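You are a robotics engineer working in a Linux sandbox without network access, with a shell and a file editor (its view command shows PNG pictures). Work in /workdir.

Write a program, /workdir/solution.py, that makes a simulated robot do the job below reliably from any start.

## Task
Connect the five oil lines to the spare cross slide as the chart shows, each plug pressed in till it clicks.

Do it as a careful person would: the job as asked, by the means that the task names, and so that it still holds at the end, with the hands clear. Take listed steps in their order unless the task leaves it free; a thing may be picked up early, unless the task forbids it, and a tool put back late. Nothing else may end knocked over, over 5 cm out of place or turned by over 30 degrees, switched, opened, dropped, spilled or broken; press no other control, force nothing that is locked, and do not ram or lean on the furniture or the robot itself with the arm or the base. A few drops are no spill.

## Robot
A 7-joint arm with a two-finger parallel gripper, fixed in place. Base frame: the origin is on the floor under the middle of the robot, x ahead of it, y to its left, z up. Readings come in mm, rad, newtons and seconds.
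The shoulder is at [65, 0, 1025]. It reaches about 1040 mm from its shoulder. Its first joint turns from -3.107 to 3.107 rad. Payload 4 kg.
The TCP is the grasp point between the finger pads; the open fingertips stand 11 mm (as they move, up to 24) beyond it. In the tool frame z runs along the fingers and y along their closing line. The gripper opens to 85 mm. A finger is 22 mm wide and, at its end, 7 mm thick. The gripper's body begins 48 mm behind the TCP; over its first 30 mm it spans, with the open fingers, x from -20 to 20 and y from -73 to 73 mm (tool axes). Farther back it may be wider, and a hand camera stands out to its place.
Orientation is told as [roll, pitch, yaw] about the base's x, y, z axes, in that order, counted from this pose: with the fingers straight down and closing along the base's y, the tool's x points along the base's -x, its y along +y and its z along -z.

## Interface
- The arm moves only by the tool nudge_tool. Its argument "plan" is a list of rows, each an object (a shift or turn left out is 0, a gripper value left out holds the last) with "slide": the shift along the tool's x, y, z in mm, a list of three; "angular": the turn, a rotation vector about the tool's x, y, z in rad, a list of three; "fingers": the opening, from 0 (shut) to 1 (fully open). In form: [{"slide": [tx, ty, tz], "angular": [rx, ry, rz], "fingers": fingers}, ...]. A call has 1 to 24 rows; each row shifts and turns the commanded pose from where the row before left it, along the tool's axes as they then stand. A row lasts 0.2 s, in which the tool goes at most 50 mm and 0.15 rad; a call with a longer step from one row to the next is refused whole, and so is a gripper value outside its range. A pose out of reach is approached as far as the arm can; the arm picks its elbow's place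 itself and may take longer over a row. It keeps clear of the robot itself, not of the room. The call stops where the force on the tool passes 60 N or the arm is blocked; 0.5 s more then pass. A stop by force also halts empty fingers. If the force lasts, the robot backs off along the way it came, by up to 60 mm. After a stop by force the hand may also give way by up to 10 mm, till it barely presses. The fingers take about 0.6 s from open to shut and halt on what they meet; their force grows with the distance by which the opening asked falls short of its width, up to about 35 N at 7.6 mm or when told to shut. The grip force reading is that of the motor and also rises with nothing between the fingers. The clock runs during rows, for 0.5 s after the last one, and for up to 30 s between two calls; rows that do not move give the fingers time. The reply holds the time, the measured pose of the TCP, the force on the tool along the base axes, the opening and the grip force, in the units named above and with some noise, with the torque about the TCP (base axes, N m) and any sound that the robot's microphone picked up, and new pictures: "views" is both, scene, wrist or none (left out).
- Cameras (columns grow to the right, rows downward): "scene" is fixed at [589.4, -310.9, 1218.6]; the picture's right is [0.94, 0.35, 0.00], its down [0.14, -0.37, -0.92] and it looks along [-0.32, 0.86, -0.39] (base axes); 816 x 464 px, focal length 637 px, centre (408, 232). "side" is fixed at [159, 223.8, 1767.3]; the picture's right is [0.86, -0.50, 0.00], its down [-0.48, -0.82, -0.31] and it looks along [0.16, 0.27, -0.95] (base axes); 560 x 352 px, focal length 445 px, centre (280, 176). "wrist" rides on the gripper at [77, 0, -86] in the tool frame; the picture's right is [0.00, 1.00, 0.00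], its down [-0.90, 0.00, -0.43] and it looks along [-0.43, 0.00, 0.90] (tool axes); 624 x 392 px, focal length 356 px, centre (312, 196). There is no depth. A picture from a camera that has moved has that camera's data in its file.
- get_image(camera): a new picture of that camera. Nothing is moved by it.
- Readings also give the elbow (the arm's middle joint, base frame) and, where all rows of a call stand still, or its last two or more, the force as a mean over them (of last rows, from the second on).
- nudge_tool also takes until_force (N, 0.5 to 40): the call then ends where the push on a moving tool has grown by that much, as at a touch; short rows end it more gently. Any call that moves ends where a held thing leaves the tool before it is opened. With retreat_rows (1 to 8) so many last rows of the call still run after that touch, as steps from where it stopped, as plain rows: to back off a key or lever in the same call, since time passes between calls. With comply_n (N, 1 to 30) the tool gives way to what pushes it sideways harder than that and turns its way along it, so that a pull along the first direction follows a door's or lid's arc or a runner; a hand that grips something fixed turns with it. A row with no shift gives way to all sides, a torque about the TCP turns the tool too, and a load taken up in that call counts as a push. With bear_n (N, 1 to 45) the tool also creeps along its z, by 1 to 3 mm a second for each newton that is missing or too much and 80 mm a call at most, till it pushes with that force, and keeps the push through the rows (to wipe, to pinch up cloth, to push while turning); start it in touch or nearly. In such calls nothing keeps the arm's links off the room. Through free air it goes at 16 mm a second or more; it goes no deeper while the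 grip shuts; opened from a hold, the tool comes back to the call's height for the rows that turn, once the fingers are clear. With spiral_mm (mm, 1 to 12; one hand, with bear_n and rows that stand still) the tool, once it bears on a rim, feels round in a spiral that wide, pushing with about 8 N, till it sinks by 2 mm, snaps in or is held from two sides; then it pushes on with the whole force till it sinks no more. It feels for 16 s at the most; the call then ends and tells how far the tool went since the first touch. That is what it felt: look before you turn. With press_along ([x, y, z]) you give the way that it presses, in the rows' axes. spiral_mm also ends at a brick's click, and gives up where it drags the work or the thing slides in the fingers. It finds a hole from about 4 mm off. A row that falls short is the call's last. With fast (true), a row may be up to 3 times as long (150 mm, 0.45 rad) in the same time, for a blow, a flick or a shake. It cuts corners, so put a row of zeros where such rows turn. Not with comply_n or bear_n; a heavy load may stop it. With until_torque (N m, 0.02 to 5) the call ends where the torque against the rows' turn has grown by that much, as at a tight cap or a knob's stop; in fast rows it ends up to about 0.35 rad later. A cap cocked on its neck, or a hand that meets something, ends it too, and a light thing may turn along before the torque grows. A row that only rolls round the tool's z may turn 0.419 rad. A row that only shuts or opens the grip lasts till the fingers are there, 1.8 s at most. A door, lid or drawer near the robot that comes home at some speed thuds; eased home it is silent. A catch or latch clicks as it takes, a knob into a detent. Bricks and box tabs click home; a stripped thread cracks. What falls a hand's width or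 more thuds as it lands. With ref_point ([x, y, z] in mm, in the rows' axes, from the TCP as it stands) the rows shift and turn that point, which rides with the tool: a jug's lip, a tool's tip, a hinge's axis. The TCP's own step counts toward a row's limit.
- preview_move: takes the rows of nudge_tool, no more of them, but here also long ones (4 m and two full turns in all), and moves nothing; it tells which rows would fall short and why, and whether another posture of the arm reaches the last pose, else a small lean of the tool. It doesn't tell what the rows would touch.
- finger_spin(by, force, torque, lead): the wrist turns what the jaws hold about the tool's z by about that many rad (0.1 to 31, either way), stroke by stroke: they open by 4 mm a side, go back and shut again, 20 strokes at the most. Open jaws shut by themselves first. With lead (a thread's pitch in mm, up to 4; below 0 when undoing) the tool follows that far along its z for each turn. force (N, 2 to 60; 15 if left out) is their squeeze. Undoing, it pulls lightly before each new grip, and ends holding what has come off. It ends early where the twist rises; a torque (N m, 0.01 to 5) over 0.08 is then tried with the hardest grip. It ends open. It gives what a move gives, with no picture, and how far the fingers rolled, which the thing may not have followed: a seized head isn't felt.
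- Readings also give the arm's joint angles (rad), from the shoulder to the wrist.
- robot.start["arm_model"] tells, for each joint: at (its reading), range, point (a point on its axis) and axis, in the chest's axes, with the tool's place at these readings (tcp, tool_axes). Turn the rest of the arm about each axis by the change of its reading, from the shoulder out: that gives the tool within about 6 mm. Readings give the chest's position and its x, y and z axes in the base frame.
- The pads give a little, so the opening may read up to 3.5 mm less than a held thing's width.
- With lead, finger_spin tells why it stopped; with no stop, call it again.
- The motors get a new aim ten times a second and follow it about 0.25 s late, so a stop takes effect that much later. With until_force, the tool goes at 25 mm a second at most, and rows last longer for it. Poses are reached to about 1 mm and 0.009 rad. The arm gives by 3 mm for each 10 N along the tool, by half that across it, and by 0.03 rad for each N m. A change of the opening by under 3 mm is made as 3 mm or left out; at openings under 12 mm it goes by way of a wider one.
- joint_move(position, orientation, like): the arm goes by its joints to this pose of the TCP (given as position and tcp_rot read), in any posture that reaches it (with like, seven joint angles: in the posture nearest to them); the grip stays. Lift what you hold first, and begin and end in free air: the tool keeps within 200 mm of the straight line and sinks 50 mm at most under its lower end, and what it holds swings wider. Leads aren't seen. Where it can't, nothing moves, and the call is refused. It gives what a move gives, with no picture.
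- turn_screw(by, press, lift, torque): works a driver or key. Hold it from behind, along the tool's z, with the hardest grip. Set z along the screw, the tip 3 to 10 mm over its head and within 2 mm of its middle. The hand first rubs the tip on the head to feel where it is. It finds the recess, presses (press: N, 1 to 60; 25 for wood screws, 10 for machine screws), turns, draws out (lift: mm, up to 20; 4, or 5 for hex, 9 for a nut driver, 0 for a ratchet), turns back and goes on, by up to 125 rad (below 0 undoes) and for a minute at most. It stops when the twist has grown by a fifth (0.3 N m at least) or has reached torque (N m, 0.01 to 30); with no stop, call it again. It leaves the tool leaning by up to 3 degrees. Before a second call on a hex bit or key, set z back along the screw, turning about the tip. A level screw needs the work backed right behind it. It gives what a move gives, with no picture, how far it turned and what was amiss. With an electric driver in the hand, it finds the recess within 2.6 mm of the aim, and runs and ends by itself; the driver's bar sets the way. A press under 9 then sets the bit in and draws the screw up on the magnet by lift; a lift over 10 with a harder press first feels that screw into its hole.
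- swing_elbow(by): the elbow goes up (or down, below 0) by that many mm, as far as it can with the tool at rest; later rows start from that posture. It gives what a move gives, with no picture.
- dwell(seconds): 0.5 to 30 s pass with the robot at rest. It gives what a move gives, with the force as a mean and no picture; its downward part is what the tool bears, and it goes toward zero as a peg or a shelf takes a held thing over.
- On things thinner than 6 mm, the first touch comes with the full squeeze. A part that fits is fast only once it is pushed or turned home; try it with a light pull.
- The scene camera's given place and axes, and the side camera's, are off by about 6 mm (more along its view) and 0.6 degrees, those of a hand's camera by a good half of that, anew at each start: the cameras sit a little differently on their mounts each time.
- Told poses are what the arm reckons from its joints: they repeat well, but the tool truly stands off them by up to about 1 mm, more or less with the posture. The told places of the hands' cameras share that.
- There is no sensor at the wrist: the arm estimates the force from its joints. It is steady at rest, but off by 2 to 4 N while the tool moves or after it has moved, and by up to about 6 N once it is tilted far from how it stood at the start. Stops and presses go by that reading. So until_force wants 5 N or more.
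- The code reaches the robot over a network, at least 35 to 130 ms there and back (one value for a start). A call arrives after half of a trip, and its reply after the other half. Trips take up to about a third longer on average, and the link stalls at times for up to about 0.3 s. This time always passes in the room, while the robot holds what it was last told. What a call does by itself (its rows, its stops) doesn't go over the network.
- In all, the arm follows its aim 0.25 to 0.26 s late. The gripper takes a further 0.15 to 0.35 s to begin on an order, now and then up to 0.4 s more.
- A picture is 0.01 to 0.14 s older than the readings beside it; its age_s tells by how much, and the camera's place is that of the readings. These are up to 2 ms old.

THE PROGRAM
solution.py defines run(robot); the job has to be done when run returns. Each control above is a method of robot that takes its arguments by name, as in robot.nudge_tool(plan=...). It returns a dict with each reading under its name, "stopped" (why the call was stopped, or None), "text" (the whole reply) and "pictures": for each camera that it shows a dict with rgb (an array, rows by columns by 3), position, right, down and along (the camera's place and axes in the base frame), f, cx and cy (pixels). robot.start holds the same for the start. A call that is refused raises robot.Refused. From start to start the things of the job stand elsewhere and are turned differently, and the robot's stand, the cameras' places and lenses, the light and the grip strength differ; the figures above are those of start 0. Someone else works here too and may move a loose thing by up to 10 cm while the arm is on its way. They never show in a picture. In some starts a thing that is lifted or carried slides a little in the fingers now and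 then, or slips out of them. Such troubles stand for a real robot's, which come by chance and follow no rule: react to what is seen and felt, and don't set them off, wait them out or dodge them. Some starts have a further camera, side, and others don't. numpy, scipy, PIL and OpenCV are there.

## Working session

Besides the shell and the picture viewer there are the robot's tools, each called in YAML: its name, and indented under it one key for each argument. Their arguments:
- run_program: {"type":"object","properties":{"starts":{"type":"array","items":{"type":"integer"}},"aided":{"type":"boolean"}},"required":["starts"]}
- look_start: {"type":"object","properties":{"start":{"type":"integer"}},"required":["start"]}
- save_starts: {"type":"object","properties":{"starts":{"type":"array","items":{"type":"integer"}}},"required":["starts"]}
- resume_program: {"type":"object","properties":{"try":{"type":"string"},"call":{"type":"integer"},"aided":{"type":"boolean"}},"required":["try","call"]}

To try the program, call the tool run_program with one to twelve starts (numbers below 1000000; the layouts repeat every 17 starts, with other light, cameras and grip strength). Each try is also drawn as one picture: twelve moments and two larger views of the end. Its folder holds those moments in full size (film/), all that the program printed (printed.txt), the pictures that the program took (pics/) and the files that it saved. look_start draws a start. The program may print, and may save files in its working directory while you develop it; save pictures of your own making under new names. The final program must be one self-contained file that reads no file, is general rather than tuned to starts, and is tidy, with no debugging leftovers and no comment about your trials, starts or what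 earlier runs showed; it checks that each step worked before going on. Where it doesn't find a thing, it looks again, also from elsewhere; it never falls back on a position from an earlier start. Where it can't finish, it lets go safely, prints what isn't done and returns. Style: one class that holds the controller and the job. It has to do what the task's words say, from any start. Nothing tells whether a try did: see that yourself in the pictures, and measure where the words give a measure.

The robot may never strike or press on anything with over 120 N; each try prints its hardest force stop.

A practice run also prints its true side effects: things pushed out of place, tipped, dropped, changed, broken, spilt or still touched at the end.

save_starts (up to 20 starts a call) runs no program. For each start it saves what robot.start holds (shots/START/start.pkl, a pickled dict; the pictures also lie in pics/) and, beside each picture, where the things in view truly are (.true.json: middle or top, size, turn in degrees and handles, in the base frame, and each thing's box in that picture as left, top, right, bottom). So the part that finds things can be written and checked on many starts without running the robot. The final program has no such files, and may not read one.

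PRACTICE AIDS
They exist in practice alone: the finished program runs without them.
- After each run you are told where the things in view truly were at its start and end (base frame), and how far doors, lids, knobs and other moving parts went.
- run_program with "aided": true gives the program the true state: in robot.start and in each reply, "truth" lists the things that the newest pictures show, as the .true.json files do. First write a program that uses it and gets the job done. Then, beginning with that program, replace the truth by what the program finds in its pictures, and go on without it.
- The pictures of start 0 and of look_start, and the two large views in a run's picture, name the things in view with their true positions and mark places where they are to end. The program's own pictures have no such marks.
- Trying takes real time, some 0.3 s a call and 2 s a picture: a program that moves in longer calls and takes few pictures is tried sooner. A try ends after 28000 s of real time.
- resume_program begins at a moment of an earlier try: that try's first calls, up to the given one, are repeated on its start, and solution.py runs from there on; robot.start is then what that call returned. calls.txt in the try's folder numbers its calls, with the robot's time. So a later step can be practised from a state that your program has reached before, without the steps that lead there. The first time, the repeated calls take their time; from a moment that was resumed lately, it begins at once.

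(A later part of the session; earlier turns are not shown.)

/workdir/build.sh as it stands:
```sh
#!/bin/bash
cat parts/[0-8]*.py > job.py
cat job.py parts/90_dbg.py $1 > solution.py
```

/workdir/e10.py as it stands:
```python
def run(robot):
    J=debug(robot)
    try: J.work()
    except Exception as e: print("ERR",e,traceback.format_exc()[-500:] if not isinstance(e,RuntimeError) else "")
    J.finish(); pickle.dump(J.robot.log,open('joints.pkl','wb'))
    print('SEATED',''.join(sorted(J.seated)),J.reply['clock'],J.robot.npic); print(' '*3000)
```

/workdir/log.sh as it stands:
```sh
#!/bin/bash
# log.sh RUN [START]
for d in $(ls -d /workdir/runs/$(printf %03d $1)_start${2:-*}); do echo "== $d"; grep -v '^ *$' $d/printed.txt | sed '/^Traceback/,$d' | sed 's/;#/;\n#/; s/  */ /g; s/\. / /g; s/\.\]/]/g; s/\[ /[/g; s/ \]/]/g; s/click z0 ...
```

```bash
cd /workdir && W=260 ./log.sh 42
```

```text
== /workdir/runs/042_start160
 swing [1.6 0.3 0.3 2.3 1.4 0.4 -1.6]
# 27 t=42 red->B
 37 saw [252 208 8] h88 d0 s0.87 [290 205 8] h84 d-0 s0.87 true [251 210 8] [291 208 8]
 45 pick ok #0 cost 5.5 risk 0.7 tilt 55/1 head 15 trail -165 spin -73 top 392 open 18.5
 swing [1.2 0.4 0.4 1.2 -0.2 1.2 -0.7]
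 swing [1.6 0.5 0.4 1.2 -0.3 1.1 -1.7]
 tilt 2 rim 0.3 taps 7.6 at [0.8 0] press 3.7 [-3 -1 18] click z0; eased 0.0 z0; left z0
 99 saw [-269 32 12] h-143 d23 s0.75 true [-53 129 61] [-271 31 12]
tool z [-0.5 0.4 -0.8] [1.2]
# 113 t=198 red->1
 123 saw [-150 177 14] h-152 d28 s0.81 true [-53 129 61] [-152 177 13]
 131 saw [-149 177 14] h-154 d26 s0.82 true [-53 129 61] [-152 177 13]
 NO PLAN
# 131 t=250 red->1
 141 saw [-150 177 13] h-153 d28 s0.80 true [-53 129 61] [-152 177 13]
 149 saw [-150 177 13] h-153 d25 s0.80 true [-53 129 61] [-152 177 13]
 NO PLAN
# 149 t=332 red->1
 159 saw [-150 177 15] h-153 d29 s0.81 true [-53 129 61] [-152 177 13]
 167 saw [-150 177 14] h-154 d27 s0.81 true [-53 129 61] [-152 177 13]
 175 pick ok #0 cost 30.6 risk 0.2 ASIDE PINCH 208 [-28 198 97]>[-105 116 9] tilt 65/-1 head 0 trail -165 spin -209 top 192 open 2.9
 ! 186 nudge_tool stopped in row 3: the force on the tool changed by as much as was aske [425.6, 459.8, 910.6] [-1.9, 0.3, -3.4] 
 HOOKED [-5 142 171] [-1.9 0.3 -3.4]
# 188 t=494 red->1
 198 saw true [-53 129 61] [-10 189 14]
 214 saw true [-53 129 61] [-10 189 14]
 222 saw true [-53 129 61] [-10 189 14]
 230 saw [-10 188 15] h119 d31 s0.68 true [-53 129 61] [-10 189 14]
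 again [0 -0.4 0.5] 0.63
 238 pick ok #0 cost 5.4 risk 4.1 tilt 45/-1 head -30 trail 81 spin -131 top 136 open 17.9
 tilt 3 rim -0.2 taps 1.5 0.2 5.0 at [0.9 -0.5] 0.5 7.8 press 0.2 [-2 -2 22] click z0; eased 0.0 z0; shoulder 0.6 left z0
Not done: no plug is pressed home in 2, 3, 4, 5, A, C, D, E
== /workdir/runs/042_start167
# 23 t=41 red->B
 31 saw [368 104 8] h83 d0 s0.84 [328 109 8] h81 d-0 s0.82 true [330 112 7] [369 107 7]
 39 pick ok #0 cost 7.8 risk 0.6 tilt 45/1 head 0 trail -180 spin -81 top 402 open 18.5
 swing [1.2 0.3 0.6 1.5 -0.3 0.7 -0.5]
 swing [1.4 0.6 0.4 1.2 -0.5 0.7 -1.6]
 tilt 1 rim 0.2 taps 7.3 at [-0.4 -0.2] press 3.8 [-2 -1 20] click z0; eased 0.0 z0; left z0
 99 saw [-311 119 11] h-174 d23 s0.71 true [-52 130 60] [-312 118 12]
tool z [-0.5 0.4 -0.8] [0.5]
# 113 t=209 red->1
 125 saw [-166 150 11] h-137 d17 s0.81 true [-52 130 60] [-168 148 9]
 134 pick ok #0 cost 5.5 risk 1.5 tilt 85/-1 head -150 trail 81 spin -13 top 136 open 18.5
 swing [1.8 1.4 0.3 1.1 1 1.6 -2.4]
 swing [1.7 1.3 0.1 1.3 1.2 1.6 -2.6]
 tilt 2 rim 0.5 taps 7.2 at [0.9 0.8] press 4.4 [0 -2 25] click z0; eased 0.0 z0; left z0
Not done: no plug is pressed home in 2, 3, 4, 5, A, C, D, E
== /workdir/runs/042_start169
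# 23 t=39 green->D
 34 saw [-444 105 8] h74 d0 s0.89 [-406 93 8] h74 d0 s0.87 true [-445 108 8] [-406 96 8]
 ! REFUSED 35 joint_move it found no way there; nothing moved
 ! REFUSED 36 joint_move it found no way there; nothing moved
 44 pick ok #0 cost 5.1 risk 0.9 tilt 45/1 head -180 trail 0 spin 106 top 375 open 18.4
 swing [1 1 -0.1 1.3 0.9 1.3 0.8]
 tilt 5 rim 0.5 taps 5.2 at [1.4 -0.4] press 3.4 [-3 0 17] click z0; eased -0.2 z0; left z0
 101 saw [285 123 8] h-14 d0 s0.83 true [287 122 8] [52 130 61]
tool z [0.5 0.4 -0.8] [0.9]
# 112 t=210 green->4
 122 saw [165 174 8] h-26 d0 s0.81 true [167 172 8] [52 130 61]
 129 pick ok #0 cost 13.8 risk 1.7 ASIDE PINCH 0 [165 174 8]>[236 81 9] tilt 125/1 head 0 trail -15 spin 11 top 62 open 18.4
# 133 t=289 green->4
 swing [1.4 0.3 0.7 2.3 -1.4 -0.4 1.1]
 142 saw [240 80 12] h-44 d14 s0.80 true [240 78 10] [52 130 61]
 150 pick ok #0 cost 2.6 risk 2.0 tilt 45/1 head -45 trail 83 spin -1 top 141 open 18.4
 swing [-0.2 0.7 -0.3 2.1 -1.2 0.6 -0.6]
 tilt 4 rim 0.1 taps 7.2 at [0.3 0.6] press 3.7 [-0 -2 22] click z0; eased 0.0 z0; left z0
Not done: no plug is pressed home in 1, 2, 3, 5, A, B, C, E
```

```bash
cd /workdir && ./build.sh e10.py && rm -rf parts_043 && cp -r parts parts_043
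```

```text
(no output)
```

run_program:
  starts: [170,172,173,174,176,177,178,179,182,184,185,186]
  aided: true

```text
start 170: the program ran to its end; ended at 1576 s after 959 calls; force stops 0; side effects: none; picture: runs/043_start170/film.png
truly, at the start (base frame, mm): red oil line middle [562.0, 384.0, 743.0]; red plug middle [600.0, 473.0, 748.0], turned -35.0 degrees; red plug middle [633.0, 450.0, 748.0], turned -35.0 degrees; blue oil line middle [251.0, 707.0, 743.0]; blue plug middle [326.0, 769.0, 748.0], turned -62.0 degrees; blue plug middle [345.0, 734.0, 748.0], turned -62.0 degrees; yellow oil line middle [421.0, 263.0, 743.0]; yellow plug middle [495.0, 325.0, 748.0], turned -62.0 degrees; yellow plug middle [513.0, 290.0, 748.0], turned -62.0 degrees; green oil line middle [44.0, 646.0, 743.0]; green plug middle [61.0, 742.0, 748.0], turned -22.0 degrees; green plug middle [98.0, 727.0, 748.0], turned -22.0 degrees; white oil line middle [149.0, 749.0, 743.0]; white plug middle [204.0, 832.0, 748.0], turned -57.0 degrees; white plug middle [226.0, 798.0, 748.0], turned -57.0 degrees
truly, at the end (base frame, mm): red oil line middle [364.0, 578.0, 816.0]; red plug middle [313.0, 513.0, 801.0], turned -61.0 degrees; red plug middle [419.0, 591.0, 801.0], turned 104.0 degrees; blue oil line middle [332.0, 540.0, 890.0]; blue plug middle [353.0, 586.0, 801.0], turned -165.0 degrees; blue plug middle [338.0, 488.0, 801.0], turned -45.0 degrees; yellow oil line middle [427.0, 497.0, 831.0]; yellow plug middle [364.0, 463.0, 801.0], turned -145.0 degrees; yellow plug middle [487.0, 452.0, 801.0], turned 150.0 degrees; green oil line middle [465.0, 454.0, 823.0]; green plug middle [389.0, 437.0, 801.0], turned -61.0 degrees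; green plug middle [492.0, 518.0, 801.0], turned 78.0 degrees; white oil line middle [439.0, 482.0, 836.0]; white plug middle [420.0, 519.0, 801.0], turned 146.0 degrees; white plug middle [414.0, 412.0, 801.0], turned -143.0 degrees

start 172: the program ran to its end; ended at 5585 s after 3283 calls; force stops 0; side effects: none; picture: runs/043_start172/film.png
truly, at the start (base frame, mm): red oil line middle [760.0, -10.0, 743.0]; red plug middle [761.0, 86.0, 748.0], turned -13.0 degrees; red plug middle [800.0, 77.0, 748.0], turned -13.0 degrees; blue oil line middle [346.0, 473.0, 743.0]; blue plug middle [423.0, 533.0, 748.0], turned -64.0 degrees; blue plug middle [441.0, 497.0, 748.0], turned -64.0 degrees; yellow oil line middle [575.0, 117.0, 743.0]; yellow plug middle [654.0, 173.0, 748.0], turned -67.0 degrees; yellow plug middle [670.0, 136.0, 748.0], turned -67.0 degrees; green oil line middle [422.0, 589.0, 743.0]; green plug middle [438.0, 678.0, 748.0], turned -9.0 degrees; green plug middle [477.0, 672.0, 748.0], turned -9.0 degrees; white oil line middle [227.0, 539.0, 743.0]; white plug middle [305.0, 597.0, 748.0], turned -65.0 degrees; white plug middle [322.0, 561.0, 748.0], turned -65.0 degrees
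truly, at the end (base frame, mm): red oil line middle [507.0, 445.0, 825.0]; red plug middle [560.0, 450.0, 801.0], turned 166.0 degrees; red plug middle [454.0, 372.0, 801.0], turned 30.0 degrees; blue oil line middle [519.0, 393.0, 867.0]; blue plug middle [494.0, 445.0, 801.0], turned 136.0 degrees; blue plug middle [479.0, 347.0, 801.0], turned 76.0 degrees; yellow oil line middle [540.0, 302.0, 856.0]; yellow plug middle [505.0, 321.0, 801.0], turned 15.0 degrees; yellow plug middle [628.0, 311.0, 801.0], turned 88.0 degrees; green oil line middle [597.0, 304.0, 828.0]; green plug middle [633.0, 376.0, 801.0], turned 75.0 degrees; green plug middle [530.0, 296.0, 801.0], turned 151.0 degrees; white oil line middle [548.0, 310.0, 887.0]; white plug middle [561.0, 377.0, 801.0], turned 79.0 degrees; white plug middle [556.0, 270.0, 801.0], turned -150.0 degrees

start 173: the program ran to its end; ended at 2065 s after 1234 calls; force stops 0; side effects: none; picture: runs/043_start173/film.png
truly, at the start (base frame, mm): red oil line middle [633.0, 290.0, 743.0]; red plug middle [674.0, 378.0, 748.0], turned -37.0 degrees; red plug middle [705.0, 354.0, 748.0], turned -37.0 degrees; blue oil line middle [192.0, 485.0, 743.0]; blue plug middle [233.0, 573.0, 748.0], turned -37.0 degrees; blue plug middle [265.0, 549.0, 748.0], turned -37.0 degrees; yellow oil line middle [467.0, 252.0, 743.0]; yellow plug middle [532.0, 324.0, 748.0], turned -56.0 degrees; yellow plug middle [554.0, 291.0, 748.0], turned -56.0 degrees; green oil line middle [199.0, 711.0, 743.0]; green plug middle [228.0, 789.0, 748.0], turned -9.0 degrees; green plug middle [267.0, 782.0, 748.0], turned -9.0 degrees; white oil line middle [126.0, 587.0, 743.0]; white plug middle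 [186.0, 664.0, 748.0], turned -50.0 degrees; white plug middle [211.0, 633.0, 748.0], turned -50.0 degrees
truly, at the end (base frame, mm): red oil line middle [371.0, 508.0, 871.0]; red plug middle [418.0, 520.0, 801.0], turned 149.0 degrees; red plug middle [312.0, 443.0, 801.0], turned 48.0 degrees; blue oil line middle [311.0, 498.0, 851.0]; blue plug middle [353.0, 515.0, 801.0], turned 167.0 degrees; blue plug middle [338.0, 418.0, 801.0], turned 140.0 degrees; yellow oil line middle [437.0, 427.0, 817.0]; yellow plug middle [363.0, 392.0, 801.0], turned -18.0 degrees; yellow plug middle [487.0, 381.0, 801.0], turned -162.0 degrees; green oil line middle [414.0, 424.0, 841.0]; green plug middle [389.0, 366.0, 801.0], turned 23.0 degrees; green plug middle [492.0, 447.0, 801.0], turned 74.0 degrees; white oil line middle [394.0, 409.0, 837.0]; white plug middle [420.0, 449.0, 801.0], turned 69.0 degrees; white plug middle [414.0, 341.0, 801.0], turned -149.0 degrees

start 174: the program ran to its end; ended at 1474 s after 929 calls; force stops 0; side effects: none; picture: runs/043_start174/film.png
truly, at the start (base frame, mm): red oil line middle [742.0, 7.0, 743.0]; red plug middle [743.0, 104.0, 748.0], turned -13.0 degrees; red plug middle [782.0, 95.0, 748.0], turned -13.0 degrees; blue oil line middle [276.0, 340.0, 743.0]; blue plug middle [304.0, 433.0, 748.0], turned -28.0 degrees; blue plug middle [339.0, 414.0, 748.0], turned -28.0 degrees; yellow oil line middle [597.0, 118.0, 743.0]; yellow plug middle [655.0, 195.0, 748.0], turned -49.0 degrees; yellow plug middle [682.0, 164.0, 748.0], turned -49.0 degrees; green oil line middle [389.0, 535.0, 743.0]; green plug middle [389.0, 632.0, 748.0], turned -12.0 degrees; green plug middle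 [428.0, 624.0, 748.0], turned -12.0 degrees; white oil line middle [222.0, 475.0, 743.0]; white plug middle [286.0, 548.0, 748.0], turned -53.0 degrees; white plug middle [310.0, 516.0, 748.0], turned -53.0 degrees; oil line chart middle [668.0, 630.0, 873.0], turned -39.0 degrees
truly, at the end (base frame, mm): red oil line middle [483.0, 355.0, 800.0]; red plug middle [418.0, 337.0, 801.0], turned 139.0 degrees; red plug middle [524.0, 414.0, 801.0], turned 63.0 degrees; blue oil line middle [432.0, 350.0, 817.0]; blue plug middle [459.0, 409.0, 801.0], turned -162.0 degrees; blue plug middle [444.0, 311.0, 801.0], turned 121.0 degrees; yellow oil line middle [521.0, 233.0, 825.0]; yellow plug middle [593.0, 275.0, 801.0], turned 57.0 degrees; yellow plug middle [469.0, 286.0, 801.0], turned 1.0 degrees; green oil line middle [561.0, 270.0, 826.0]; green plug middle [598.0, 341.0, 801.0], turned 75.0 degrees; green plug middle [495.0, 260.0, 801.0], turned 151.0 degrees; white oil line middle [542.0, 306.0, 820.0]; white plug middle [526.0, 343.0, 801.0], turned 135.0 degrees; white plug middle [520.0, 235.0, 801.0], turned -180.0 degrees

start 176: the program ran to its end; ended at 1408 s after 860 calls; force stops 0; side effects: none; picture: runs/043_start176/film.png
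truly, at the start (base frame, mm): red oil line middle [675.0, 290.0, 743.0]; red plug middle [698.0, 386.0, 748.0], turned -34.0 degrees; red plug middle [732.0, 363.0, 748.0], turned -34.0 degrees; blue oil line middle [304.0, 607.0, 743.0]; blue plug middle [385.0, 665.0, 748.0], turned -77.0 degrees; blue plug middle [394.0, 626.0, 748.0], turned -77.0 degrees; yellow oil line middle [549.0, 227.0, 743.0]; yellow plug middle [608.0, 303.0, 748.0], turned -50.0 degrees; yellow plug middle [633.0, 272.0, 748.0], turned -50.0 degrees; green oil line middle [131.0, 599.0, 743.0]; green plug middle [137.0, 695.0, 748.0], turned -16.0 degrees; green plug middle [175.0, 685.0, 748.0], turned -16.0 degrees; white oil line middle [214.0, 598.0, 743.0]; white plug middle [276.0, 672.0, 748.0], turned -52.0 degrees; white plug middle [301.0, 641.0, 748.0], turned -52.0 degrees
truly, at the end (base frame, mm): red oil line middle [431.0, 507.0, 815.0]; red plug middle [489.0, 520.0, 801.0], turned 149.0 degrees; red plug middle [383.0, 443.0, 801.0], turned 15.0 degrees; blue oil line middle [399.0, 479.0, 808.0]; blue plug middle [409.0, 417.0, 801.0], turned -150.0 degrees; blue plug middle [423.0, 516.0, 801.0], turned 167.0 degrees; yellow oil line middle [469.0, 359.0, 824.0]; yellow plug middle [558.0, 381.0, 801.0], turned 72.0 degrees; yellow plug middle [434.0, 392.0, 801.0], turned 151.0 degrees; green oil line middle [519.0, 379.0, 824.0]; green plug middle [563.0, 447.0, 801.0], turned 89.0 degrees; green plug middle [460.0, 366.0, 801.0], turned 150.0 degrees; white oil line middle [525.0, 402.0, 817.0]; white plug middle [491.0, 448.0, 801.0], turned 144.0 degrees; white plug middle [485.0, 341.0, 801.0], turned -165.0 degrees

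start 177: the program ran to its end; ended at 1719 s after 1225 calls; force stops 0; side effects: none; picture: runs/043_start177/film.png
truly, at the start (base frame, mm): red oil line middle [596.0, 251.0, 743.0]; red plug middle [655.0, 327.0, 748.0], turned -49.0 degrees; red plug middle [681.0, 297.0, 748.0], turned -49.0 degrees; blue oil line middle [134.0, 448.0, 743.0]; blue plug middle [208.0, 511.0, 748.0], turned -57.0 degrees; blue plug middle [226.0, 477.0, 748.0], turned -63.0 degrees; yellow oil line middle [430.0, 162.0, 743.0]; yellow plug middle [465.0, 252.0, 748.0], turned -33.0 degrees; yellow plug middle [498.0, 230.0, 748.0], turned -33.0 degrees; green oil line middle [-73.0, 608.0, 743.0]; green plug middle [8.0, 661.0, 748.0], turned -69.0 degrees; green plug middle [22.0, 624.0, 748.0], turned -69.0 degrees; white oil line middle [127.0, 535.0, 743.0]; white plug middle [144.0, 630.0, 748.0], turned -22.0 degrees; white plug middle [182.0, 616.0, 748.0], turned -22.0 degrees; oil line chart middle [520.0, 594.0, 873.0], turned -35.0 degrees
truly, at the end (base frame, mm): red oil line middle [321.0, 482.0, 824.0]; red plug middle [383.0, 485.0, 801.0], turned -180.0 degrees; red plug middle [277.0, 407.0, 801.0], turned 30.0 degrees; blue oil line middle [288.0, 418.0, 822.0]; blue plug middle [317.0, 480.0, 801.0], turned -148.0 degrees; blue plug middle [303.0, 382.0, 801.0], turned 122.0 degrees; yellow oil line middle [372.0, 343.0, 820.0]; yellow plug middle [328.0, 356.0, 801.0], turned -136.0 degrees; yellow plug middle [451.0, 346.0, 801.0], turned 58.0 degrees; green oil line middle [410.0, 349.0, 820.0]; green plug middle [457.0, 412.0, 801.0], turned 44.0 degrees; green plug middle [354.0, 331.0, 801.0], turned -135.0 degrees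; white oil line middle [397.0, 341.0, 830.0]; white plug middle [379.0, 306.0, 801.0], turned -138.0 degrees; white plug middle [385.0, 413.0, 801.0], turned -96.0 degrees; oil line chart middle [520.0, 594.0, 873.0], turned -35.0 degrees

start 178: the program ran to its end; ended at 2032 s after 1302 calls; force stops 0; side effects: none; picture: runs/043_start178/film.png
truly, at the start (base frame, mm): red oil line middle [531.0, 28.0, 743.0]; red plug middle [567.0, 118.0, 748.0], turned -34.0 degrees; red plug middle [600.0, 96.0, 748.0], turned -34.0 degrees; blue oil line middle [203.0, 492.0, 743.0]; blue plug middle [260.0, 570.0, 748.0], turned -48.0 degrees; blue plug middle [287.0, 540.0, 748.0], turned -48.0 degrees; yellow oil line middle [398.0, 169.0, 743.0]; yellow plug middle [489.0, 199.0, 748.0], turned -83.0 degrees; yellow plug middle [494.0, 160.0, 748.0], turned -83.0 degrees; green oil line middle [3.0, 605.0, 743.0]; green plug middle [38.0, 695.0, 748.0], turned -33.0 degrees; green plug middle [72.0, 673.0, 748.0], turned -33.0 degrees; white oil line middle [209.0, 637.0, 743.0]; white plug middle [237.0, 730.0, 748.0], turned -28.0 degrees; white plug middle [272.0, 711.0, 748.0], turned -28.0 degrees; oil line chart middle [546.0, 603.0, 873.0], turned -26.0 degrees
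truly, at the end (base frame, mm): red oil line middle [315.0, 445.0, 825.0]; red plug middle [383.0, 485.0, 801.0], turned 150.0 degrees; red plug middle [277.0, 407.0, 801.0], turned -29.0 degrees; blue oil line middle [298.0, 478.0, 831.0]; blue plug middle [317.0, 480.0, 801.0], turned -148.0 degrees; blue plug middle [303.0, 382.0, 801.0], turned 120.0 degrees; yellow oil line middle [410.0, 385.0, 854.0]; yellow plug middle [328.0, 356.0, 801.0], turned -165.0 degrees; yellow plug middle [452.0, 346.0, 801.0], turned -86.0 degrees; green oil line middle [420.0, 346.0, 814.0]; green plug middle [457.0, 412.0, 801.0], turned 60.0 degrees; green plug middle [353.0, 331.0, 801.0], turned 166.0 degrees; white oil line middle [334.0, 357.0, 844.0]; white plug middle [385.0, 413.0, 801.0], turned 74.0 degrees; white plug middle [379.0, 305.0, 801.0], turned -104.0 degrees; oil line chart middle [546.0, 603.0, 873.0], turned -26.0 degrees

start 179: the program ran to its end; ended at 1655 s after 1019 calls; force stops 0; side effects: none; picture: runs/043_start179/film.png
truly, at the start (base frame, mm): red oil line middle [643.0, 164.0, 743.0]; red plug middle [722.0, 220.0, 748.0], turned -67.0 degrees; red plug middle [738.0, 183.0, 748.0], turned -67.0 degrees; blue oil line middle [209.0, 459.0, 745.0]; blue plug middle [277.0, 527.0, 748.0], turned -56.0 degrees; blue plug middle [294.0, 504.0, 748.0], turned -50.0 degrees; yellow oil line middle [557.0, 216.0, 743.0]; yellow plug middle [607.0, 298.0, 748.0], turned -43.0 degrees; yellow plug middle [636.0, 271.0, 748.0], turned -43.0 degrees; green oil line middle [21.0, 537.0, 743.0]; green plug middle [45.0, 631.0, 748.0], turned -27.0 degrees; green plug middle [81.0, 613.0, 748.0], turned -27.0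 degrees; white oil line middle [232.0, 525.0, 743.0]; white plug middle [229.0, 622.0, 748.0], turned -13.0 degrees; white plug middle [269.0, 615.0, 748.0], turned -10.0 degrees
truly, at the end (base frame, mm): red oil line middle [381.0, 379.0, 850.0]; red plug middle [419.0, 450.0, 801.0], turned 16.0 degrees; red plug middle [313.0, 372.0, 801.0], turned 57.0 degrees; blue oil line middle [360.0, 401.0, 880.0]; blue plug middle [353.0, 445.0, 801.0], turned 104.0 degrees; blue plug middle [338.0, 347.0, 801.0], turned 60.0 degrees; yellow oil line middle [431.0, 348.0, 827.0]; yellow plug middle [364.0, 321.0, 801.0], turned -76.0 degrees; yellow plug middle [487.0, 311.0, 801.0], turned 105.0 degrees; green oil line middle [453.0, 306.0, 824.0]; green plug middle [492.0, 376.0, 801.0], turned 59.0 degrees; green plug middle [389.0, 296.0, 801.0], turned 150.0 degrees; white oil line middle [438.0, 345.0, 821.0]; white plug middle [420.0, 378.0, 801.0], turned 106.0 degrees; white plug middle [414.0, 270.0, 801.0], turned -118.0 degrees

start 182: the program ran to its end; ended at 2360 s after 1433 calls; force stops 0; side effects: none; picture: runs/043_start182/film.png
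truly, at the start (base frame, mm): red oil line middle [619.0, 115.0, 743.0]; red plug middle [653.0, 205.0, 748.0], turned -32.0 degrees; red plug middle [687.0, 184.0, 748.0], turned -32.0 degrees; blue oil line middle [283.0, 548.0, 743.0]; blue plug middle [321.0, 631.0, 748.0], turned -24.0 degrees; blue plug middle [357.0, 614.0, 748.0], turned -24.0 degrees; yellow oil line middle [518.0, 233.0, 743.0]; yellow plug middle [527.0, 329.0, 748.0], turned -17.0 degrees; yellow plug middle [565.0, 318.0, 748.0], turned -17.0 degrees; green oil line middle [104.0, 769.0, 743.0]; green plug middle [179.0, 831.0, 748.0], turned -62.0 degrees; green plug middle [197.0, 796.0, 748.0], turned -62.0 degrees; white oil line middle [257.0, 674.0, 743.0]; white plug middle [304.0, 759.0, 748.0], turned -41.0 degrees; white plug middle [334.0, 733.0, 748.0], turned -41.0 degrees
truly, at the end (base frame, mm): red oil line middle [402.0, 555.0, 847.0]; red plug middle [454.0, 556.0, 801.0], turned 150.0 degrees; red plug middle [348.0, 478.0, 801.0], turned 61.0 degrees; blue oil line middle [351.0, 534.0, 837.0]; blue plug middle [388.0, 551.0, 801.0], turned -178.0 degrees; blue plug middle [373.0, 453.0, 801.0], turned 143.0 degrees; yellow oil line middle [445.0, 404.0, 831.0]; yellow plug middle [399.0, 427.0, 801.0], turned -151.0 degrees; yellow plug middle [522.0, 416.0, 801.0], turned 74.0 degrees; green oil line middle [505.0, 425.0, 818.0]; green plug middle [424.0, 402.0, 801.0], turned -91.0 degrees; green plug middle [527.0, 482.0, 801.0], turned 90.0 degrees; white oil line middle [399.0, 439.0, 819.0]; white plug middle [455.0, 484.0, 801.0], turned 116.0 degrees; white plug middle [449.0, 376.0, 801.0], turned -148.0 degrees

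start 184: the program ran to its end; ended at 2033 s after 1145 calls; force stops 0; side effects: none; picture: runs/043_start184/film.png
truly, at the start (base frame, mm): red oil line middle [649.0, 199.0, 743.0]; red plug middle [711.0, 273.0, 748.0], turned -52.0 degrees; red plug middle [736.0, 242.0, 748.0], turned -52.0 degrees; blue oil line middle [184.0, 511.0, 743.0]; blue plug middle [240.0, 590.0, 748.0], turned -47.0 degrees; blue plug middle [267.0, 561.0, 748.0], turned -47.0 degrees; yellow oil line middle [528.0, 299.0, 743.0]; yellow plug middle [612.0, 351.0, 748.0], turned -76.0 degrees; yellow plug middle [622.0, 312.0, 748.0], turned -76.0 degrees; green oil line middle [208.0, 756.0, 743.0]; green plug middle [207.0, 854.0, 748.0], turned -12.0 degrees; green plug middle [246.0, 843.0, 748.0], turned -9.0 degrees; white oil line middle [228.0, 672.0, 743.0]; white plug middle [281.0, 754.0, 748.0], turned -43.0 degrees; white plug middle [304.0, 728.0, 748.0], turned -43.0 degrees
truly, at the end (base frame, mm): red oil line middle [419.0, 528.0, 875.0]; red plug middle [454.0, 556.0, 801.0], turned 157.0 degrees; red plug middle [348.0, 478.0, 801.0], turned 166.0 degrees; blue oil line middle [378.0, 497.0, 862.0]; blue plug middle [388.0, 551.0, 801.0], turned 167.0 degrees; blue plug middle [373.0, 453.0, 801.0], turned 105.0 degrees; yellow oil line middle [450.0, 446.0, 816.0]; yellow plug middle [399.0, 427.0, 801.0], turned -150.0 degrees; yellow plug middle [522.0, 417.0, 801.0], turned 134.0 degrees; green oil line middle [505.0, 419.0, 823.0]; green plug middle [424.0, 402.0, 801.0], turned -91.0 degrees; green plug middle [527.0, 482.0, 801.0], turned 89.0 degrees; white oil line middle [446.0, 451.0, 819.0]; white plug middle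 [455.0, 484.0, 801.0], turned 88.0 degrees; white plug middle [450.0, 376.0, 801.0], turned -165.0 degrees

start 185: the program ran to its end; ended at 1518 s after 1067 calls; force stops 0; side effects: none; picture: runs/043_start185/film.png
truly, at the start (base frame, mm): red oil line middle [629.0, 158.0, 743.0]; red plug middle [714.0, 202.0, 748.0], turned -75.0 degrees; red plug middle [725.0, 163.0, 748.0], turned -75.0 degrees; blue oil line middle [264.0, 557.0, 746.0]; blue plug middle [354.0, 586.0, 748.0], turned -84.0 degrees; blue plug middle [362.0, 551.0, 748.0], turned -84.0 degrees; yellow oil line middle [461.0, 130.0, 743.0]; yellow plug middle [519.0, 207.0, 748.0], turned -48.0 degrees; yellow plug middle [545.0, 177.0, 748.0], turned -48.0 degrees; green oil line middle [169.0, 671.0, 743.0]; green plug middle [213.0, 757.0, 748.0], turned -39.0 degrees; green plug middle [245.0, 732.0, 748.0], turned -39.0 degrees; white oil line middle [281.0, 586.0, 743.0]; white plug middle [302.0, 680.0, 748.0], turned -25.0 degrees; white plug middle [339.0, 664.0, 748.0], turned -24.0 degrees
truly, at the end (base frame, mm): red oil line middle [351.0, 453.0, 838.0]; red plug middle [419.0, 450.0, 801.0], turned -178.0 degrees; red plug middle [312.0, 372.0, 801.0], turned 90.0 degrees; blue oil line middle [374.0, 377.0, 819.0]; blue plug middle [353.0, 445.0, 801.0], turned -38.0 degrees; blue plug middle [338.0, 347.0, 801.0], turned 30.0 degrees; yellow oil line middle [430.0, 338.0, 820.0]; yellow plug middle [487.0, 311.0, 801.0], turned 57.0 degrees; yellow plug middle [363.0, 321.0, 801.0], turned 176.0 degrees; green oil line middle [448.0, 316.0, 821.0]; green plug middle [492.0, 376.0, 801.0], turned 20.0 degrees; green plug middle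 [389.0, 296.0, 801.0], turned 165.0 degrees; white oil line middle [371.0, 323.0, 839.0]; white plug middle [420.0, 378.0, 802.0], turned 87.0 degrees; white plug middle [414.0, 270.0, 801.0], turned -146.0 degrees

start 186: the program ran to its end; ended at 1848 s after 1205 calls; force stops 0; side effects: none; picture: runs/043_start186/film.png
truly, at the start (base frame, mm): red oil line middle [607.0, 70.0, 743.0]; red plug middle [684.0, 128.0, 748.0], turned -65.0 degrees; red plug middle [701.0, 92.0, 748.0], turned -65.0 degrees; blue oil line middle [251.0, 482.0, 743.0]; blue plug middle [332.0, 534.0, 748.0], turned -66.0 degrees; blue plug middle [346.0, 499.0, 748.0], turned -68.0 degrees; yellow oil line middle [561.0, 135.0, 743.0]; yellow plug middle [583.0, 229.0, 748.0], turned -25.0 degrees; yellow plug middle [619.0, 212.0, 748.0], turned -25.0 degrees; green oil line middle [86.0, 615.0, 743.0]; green plug middle [161.0, 676.0, 748.0], turned -63.0 degrees; green plug middle [180.0, 640.0, 748.0], turned -63.0 degrees; white oil line middle [205.0, 552.0, 753.0]; white plug middle [276.0, 613.0, 748.0], turned 132.0 degrees; white plug middle [291.0, 589.0, 748.0], turned 106.0 degrees; oil line chart middle [599.0, 539.0, 873.0], turned -52.0 degrees
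truly, at the end (base frame, mm): red oil line middle [413.0, 348.0, 853.0]; red plug middle [454.0, 414.0, 801.0], turned 0.0 degrees; red plug middle [348.0, 336.0, 801.0], turned 95.0 degrees; blue oil line middle [384.0, 317.0, 849.0]; blue plug middle [373.0, 311.0, 801.0], turned 119.0 degrees; blue plug middle [388.0, 409.0, 801.0], turned 58.0 degrees; yellow oil line middle [443.0, 296.0, 816.0]; yellow plug middle [522.0, 275.0, 801.0], turned 44.0 degrees; yellow plug middle [399.0, 286.0, 801.0], turned 150.0 degrees; green oil line middle [507.0, 274.0, 834.0]; green plug middle [424.0, 260.0, 801.0], turned -91.0 degrees; green plug middle [527.0, 341.0, 801.0], turned 76.0 degrees; white oil line middle [410.0, 286.0, 849.0]; white plug middle [450.0, 235.0, 801.0], turned 19.0 degrees; white plug middle [455.0, 342.0, 801.0], turned -57.0 degrees; oil line chart middle [599.0, 539.0, 873.0], turned -52.0 degrees
```

```bash
cd /workdir && python sum.py 43 172 | cut -c1-330
```

```text
== 043_start172
  ok E(1) 3(1) D(1) 4(1) 5(1) C(1)
  # 464 red->B | 474 saw [350 13 8] h122 d-0 s0.76 [382 33 8] h120 d-0 s0.74  | 482 pick ok #0 cost 7.8 risk 1.2 tilt 45/-1 head -120 trail -180 open 18.4 | tilt 0 rim 1.9 taps 7.8 at [-0.9 -0.9] press -1.6 [2 1 19] z0; shoulder -2.3 ! 569 row 1: BLOCKED (hand on something outside); the [550.7, 447.8, 840.7 [1.1 0.8 0.2 1.7 1.7 
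  ok B(1)
  EMPTY {'C'} TRUE 1:None B:2 2:None A:None 3:2 E:2 4:2 D:2 5:2 C:2
  # 710 white->C | 719 saw  | 735 saw  | 745 saw  | 755 saw  | 765 saw  | 777 saw  | 788 saw  | 798 saw  | NO PLAN
  # 810 white->C | 819 saw  | 835 saw  | 844 saw  | 853 saw  | 863 saw  | 873 saw  | 885 saw  | 896 saw  | 904 saw  | NO PLAN
  # 916 white->C | 925 saw  | 941 saw  | 951 saw  | 961 saw  | 970 saw  | 979 saw  | 991 saw  | 1002 saw  | 1009 pick ok #0 cost 23.7 risk 0.1 ASIDE PINCH 173 [-39 -23 123]>[169 0 9] tilt 85/1 head 0 trail 40 open 2.7 | ! 1011 row 16:  [581.8, 253.3, 959.8 
  # 1023 white->C | 1033 saw  | 1049 saw  | 1057 saw  | 1069 saw  | 1081 saw  | 1091 saw [0 79 59] h-155 d85 s0.55  | 1098 pick ok #0 cost 12.5 risk 0.2 ASIDE PINCH 70 [14 65 123]>[256 49 9] tilt 65/1 head 0 trail 15 open 2.7 | ! 1099 row 3:  [550.5, 373.3, 883.2 
  # 1111 white->C | 1121 saw  | 1139 saw  | 1152 saw  | 1161 saw  | 1173 saw  | 1183 saw  | 1194 saw  | 1202 saw  | NO PLAN
  # 1214 white->C | 1224 saw  | 1242 saw  | 1254 saw  | 1266 saw  | 1276 saw  | 1287 saw  | 1295 saw  | NO PLAN
  # 1307 white->C | 1317 saw  | 1335 saw  | 1347 saw  | 1359 saw  | 1369 saw  | 1380 saw  | 1388 saw  | NO PLAN
  # 1400 white->C | 1410 saw  | 1428 saw  | 1438 saw  | 1448 saw  | 1457 saw  | 1469 saw  | RF 1480 saw  | 1491 saw  | 1499 saw  | NO PLAN
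  # 1511 white->C | 1521 saw  | 1539 saw  | 1549 saw  | 1559 saw  | 1571 saw  | 1581 saw  | 1592 saw  | 1600 saw  | NO PLAN
  # 1612 white->C | 1622 saw  | 1640 saw  | 1651 saw  | 1661 saw  | 1669 saw  | 1681 saw  | 1691 saw  | 1702 saw  | 1710 saw  | NO PLAN
  ok A(1)
  # 1786 blue->2 | 1794 saw [-225 111 8] h-151 d0 s0.84  | missed [1.2 1.2 5.2] 29.2 | 1802 pick FAILED #0 cost 7.3 risk 3.4 tilt 75/-1 head -165 trail 126 open 28.9
  # 1810 blue->2 | 1820 saw [-224 110 8] h-154 d0 s0.84  | 1828 pick ok #0 cost 5.1 risk 1.2 tilt 75/-1 head -165 trail 126 open 16.0 | tilt 12 rim 0.5 taps 3.5 at [-1.6 -0.3] -0.1 4.0 press 13.9 [-2 -2 26] z9; shoulder 8.2 press 6.1 [0 -1 12] click z0; press 5.8 [-2 -2 22] z0;
  ok 1(1)
  # 2004 white->C | 2014 saw  | 2032 saw  | 2044 saw  | 2055 saw  | 2067 saw  | 2077 saw  | 2088 saw  | 2096 saw  | NO PLAN
  # 2108 white->C | 2118 saw  | 2140 saw  | 2154 saw  | 2166 saw  | 2176 saw  | 2187 saw  | 2195 saw  | NO PLAN
  # 2207 white->C | 2217 saw  | RF 2236 saw  | 2251 saw  | 2261 saw  | 2273 saw  | 2283 saw  | 2294 saw  | 2302 saw  | NO PLAN
  # 2314 white->C | 2324 saw  | 2342 saw [-1 79 57] h-157 d86 s0.58  | 2349 pick ok #0 cost 13.9 risk 1.6 ASIDE PINCH 63 [8 71 118]>[237 95 9] tilt 45/-1 head 0 trail 70 open 2.7 | ! 2350 row 2:  [554.1, 375.9, 880.0 
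  # 2362 white->C | 2372 saw  | 2390 saw [-1 79 59] h-154 d86 s0.58  | 2397 pick ok #0 cost 17.1 risk 1.9 ASIDE PINCH 63 [9 69 119]>[262 -0 9] tilt 45/-1 head 0 trail 40 open 0.0
  # 2414 white->C | 2424 saw  | 2442 saw  | 2452 saw  | 2464 saw  | 2476 saw  | 2486 saw  | 2497 saw  | 2505 saw  | NO PLAN
  # 2517 white->C | 2527 saw  | 2545 saw  | 2555 saw  | 2567 saw  | 2579 saw  | 2589 saw  | 2600 saw  | 2608 saw  | NO PLAN
  # 2620 white->C | 2630 saw  | 2652 saw  | 2660 saw  | 2670 saw  | 2682 saw  | 2694 saw  | 2704 saw  | 2715 saw  | 2723 saw  | NO PLAN
  # 2735 white->C | 2745 saw  | 2763 saw  | 2777 saw  | 2789 saw  | 2799 saw  | 2810 saw  | 2818 saw  | NO PLAN
  # 2830 white->C | 2840 saw  | 2862 saw  | 2874 saw  | RF 2887 saw  | 2899 saw  | 2909 saw  | 2920 saw  | 2928 saw  | NO PLAN
  EMPTY set() TRUE 1:2 B:2 2:2 A:2 3:2 E:2 4:2 D:2 5:2 C:2 |Not done: no plug is pressed home in C |SEATED 12345ABDE 5585.2 760
```

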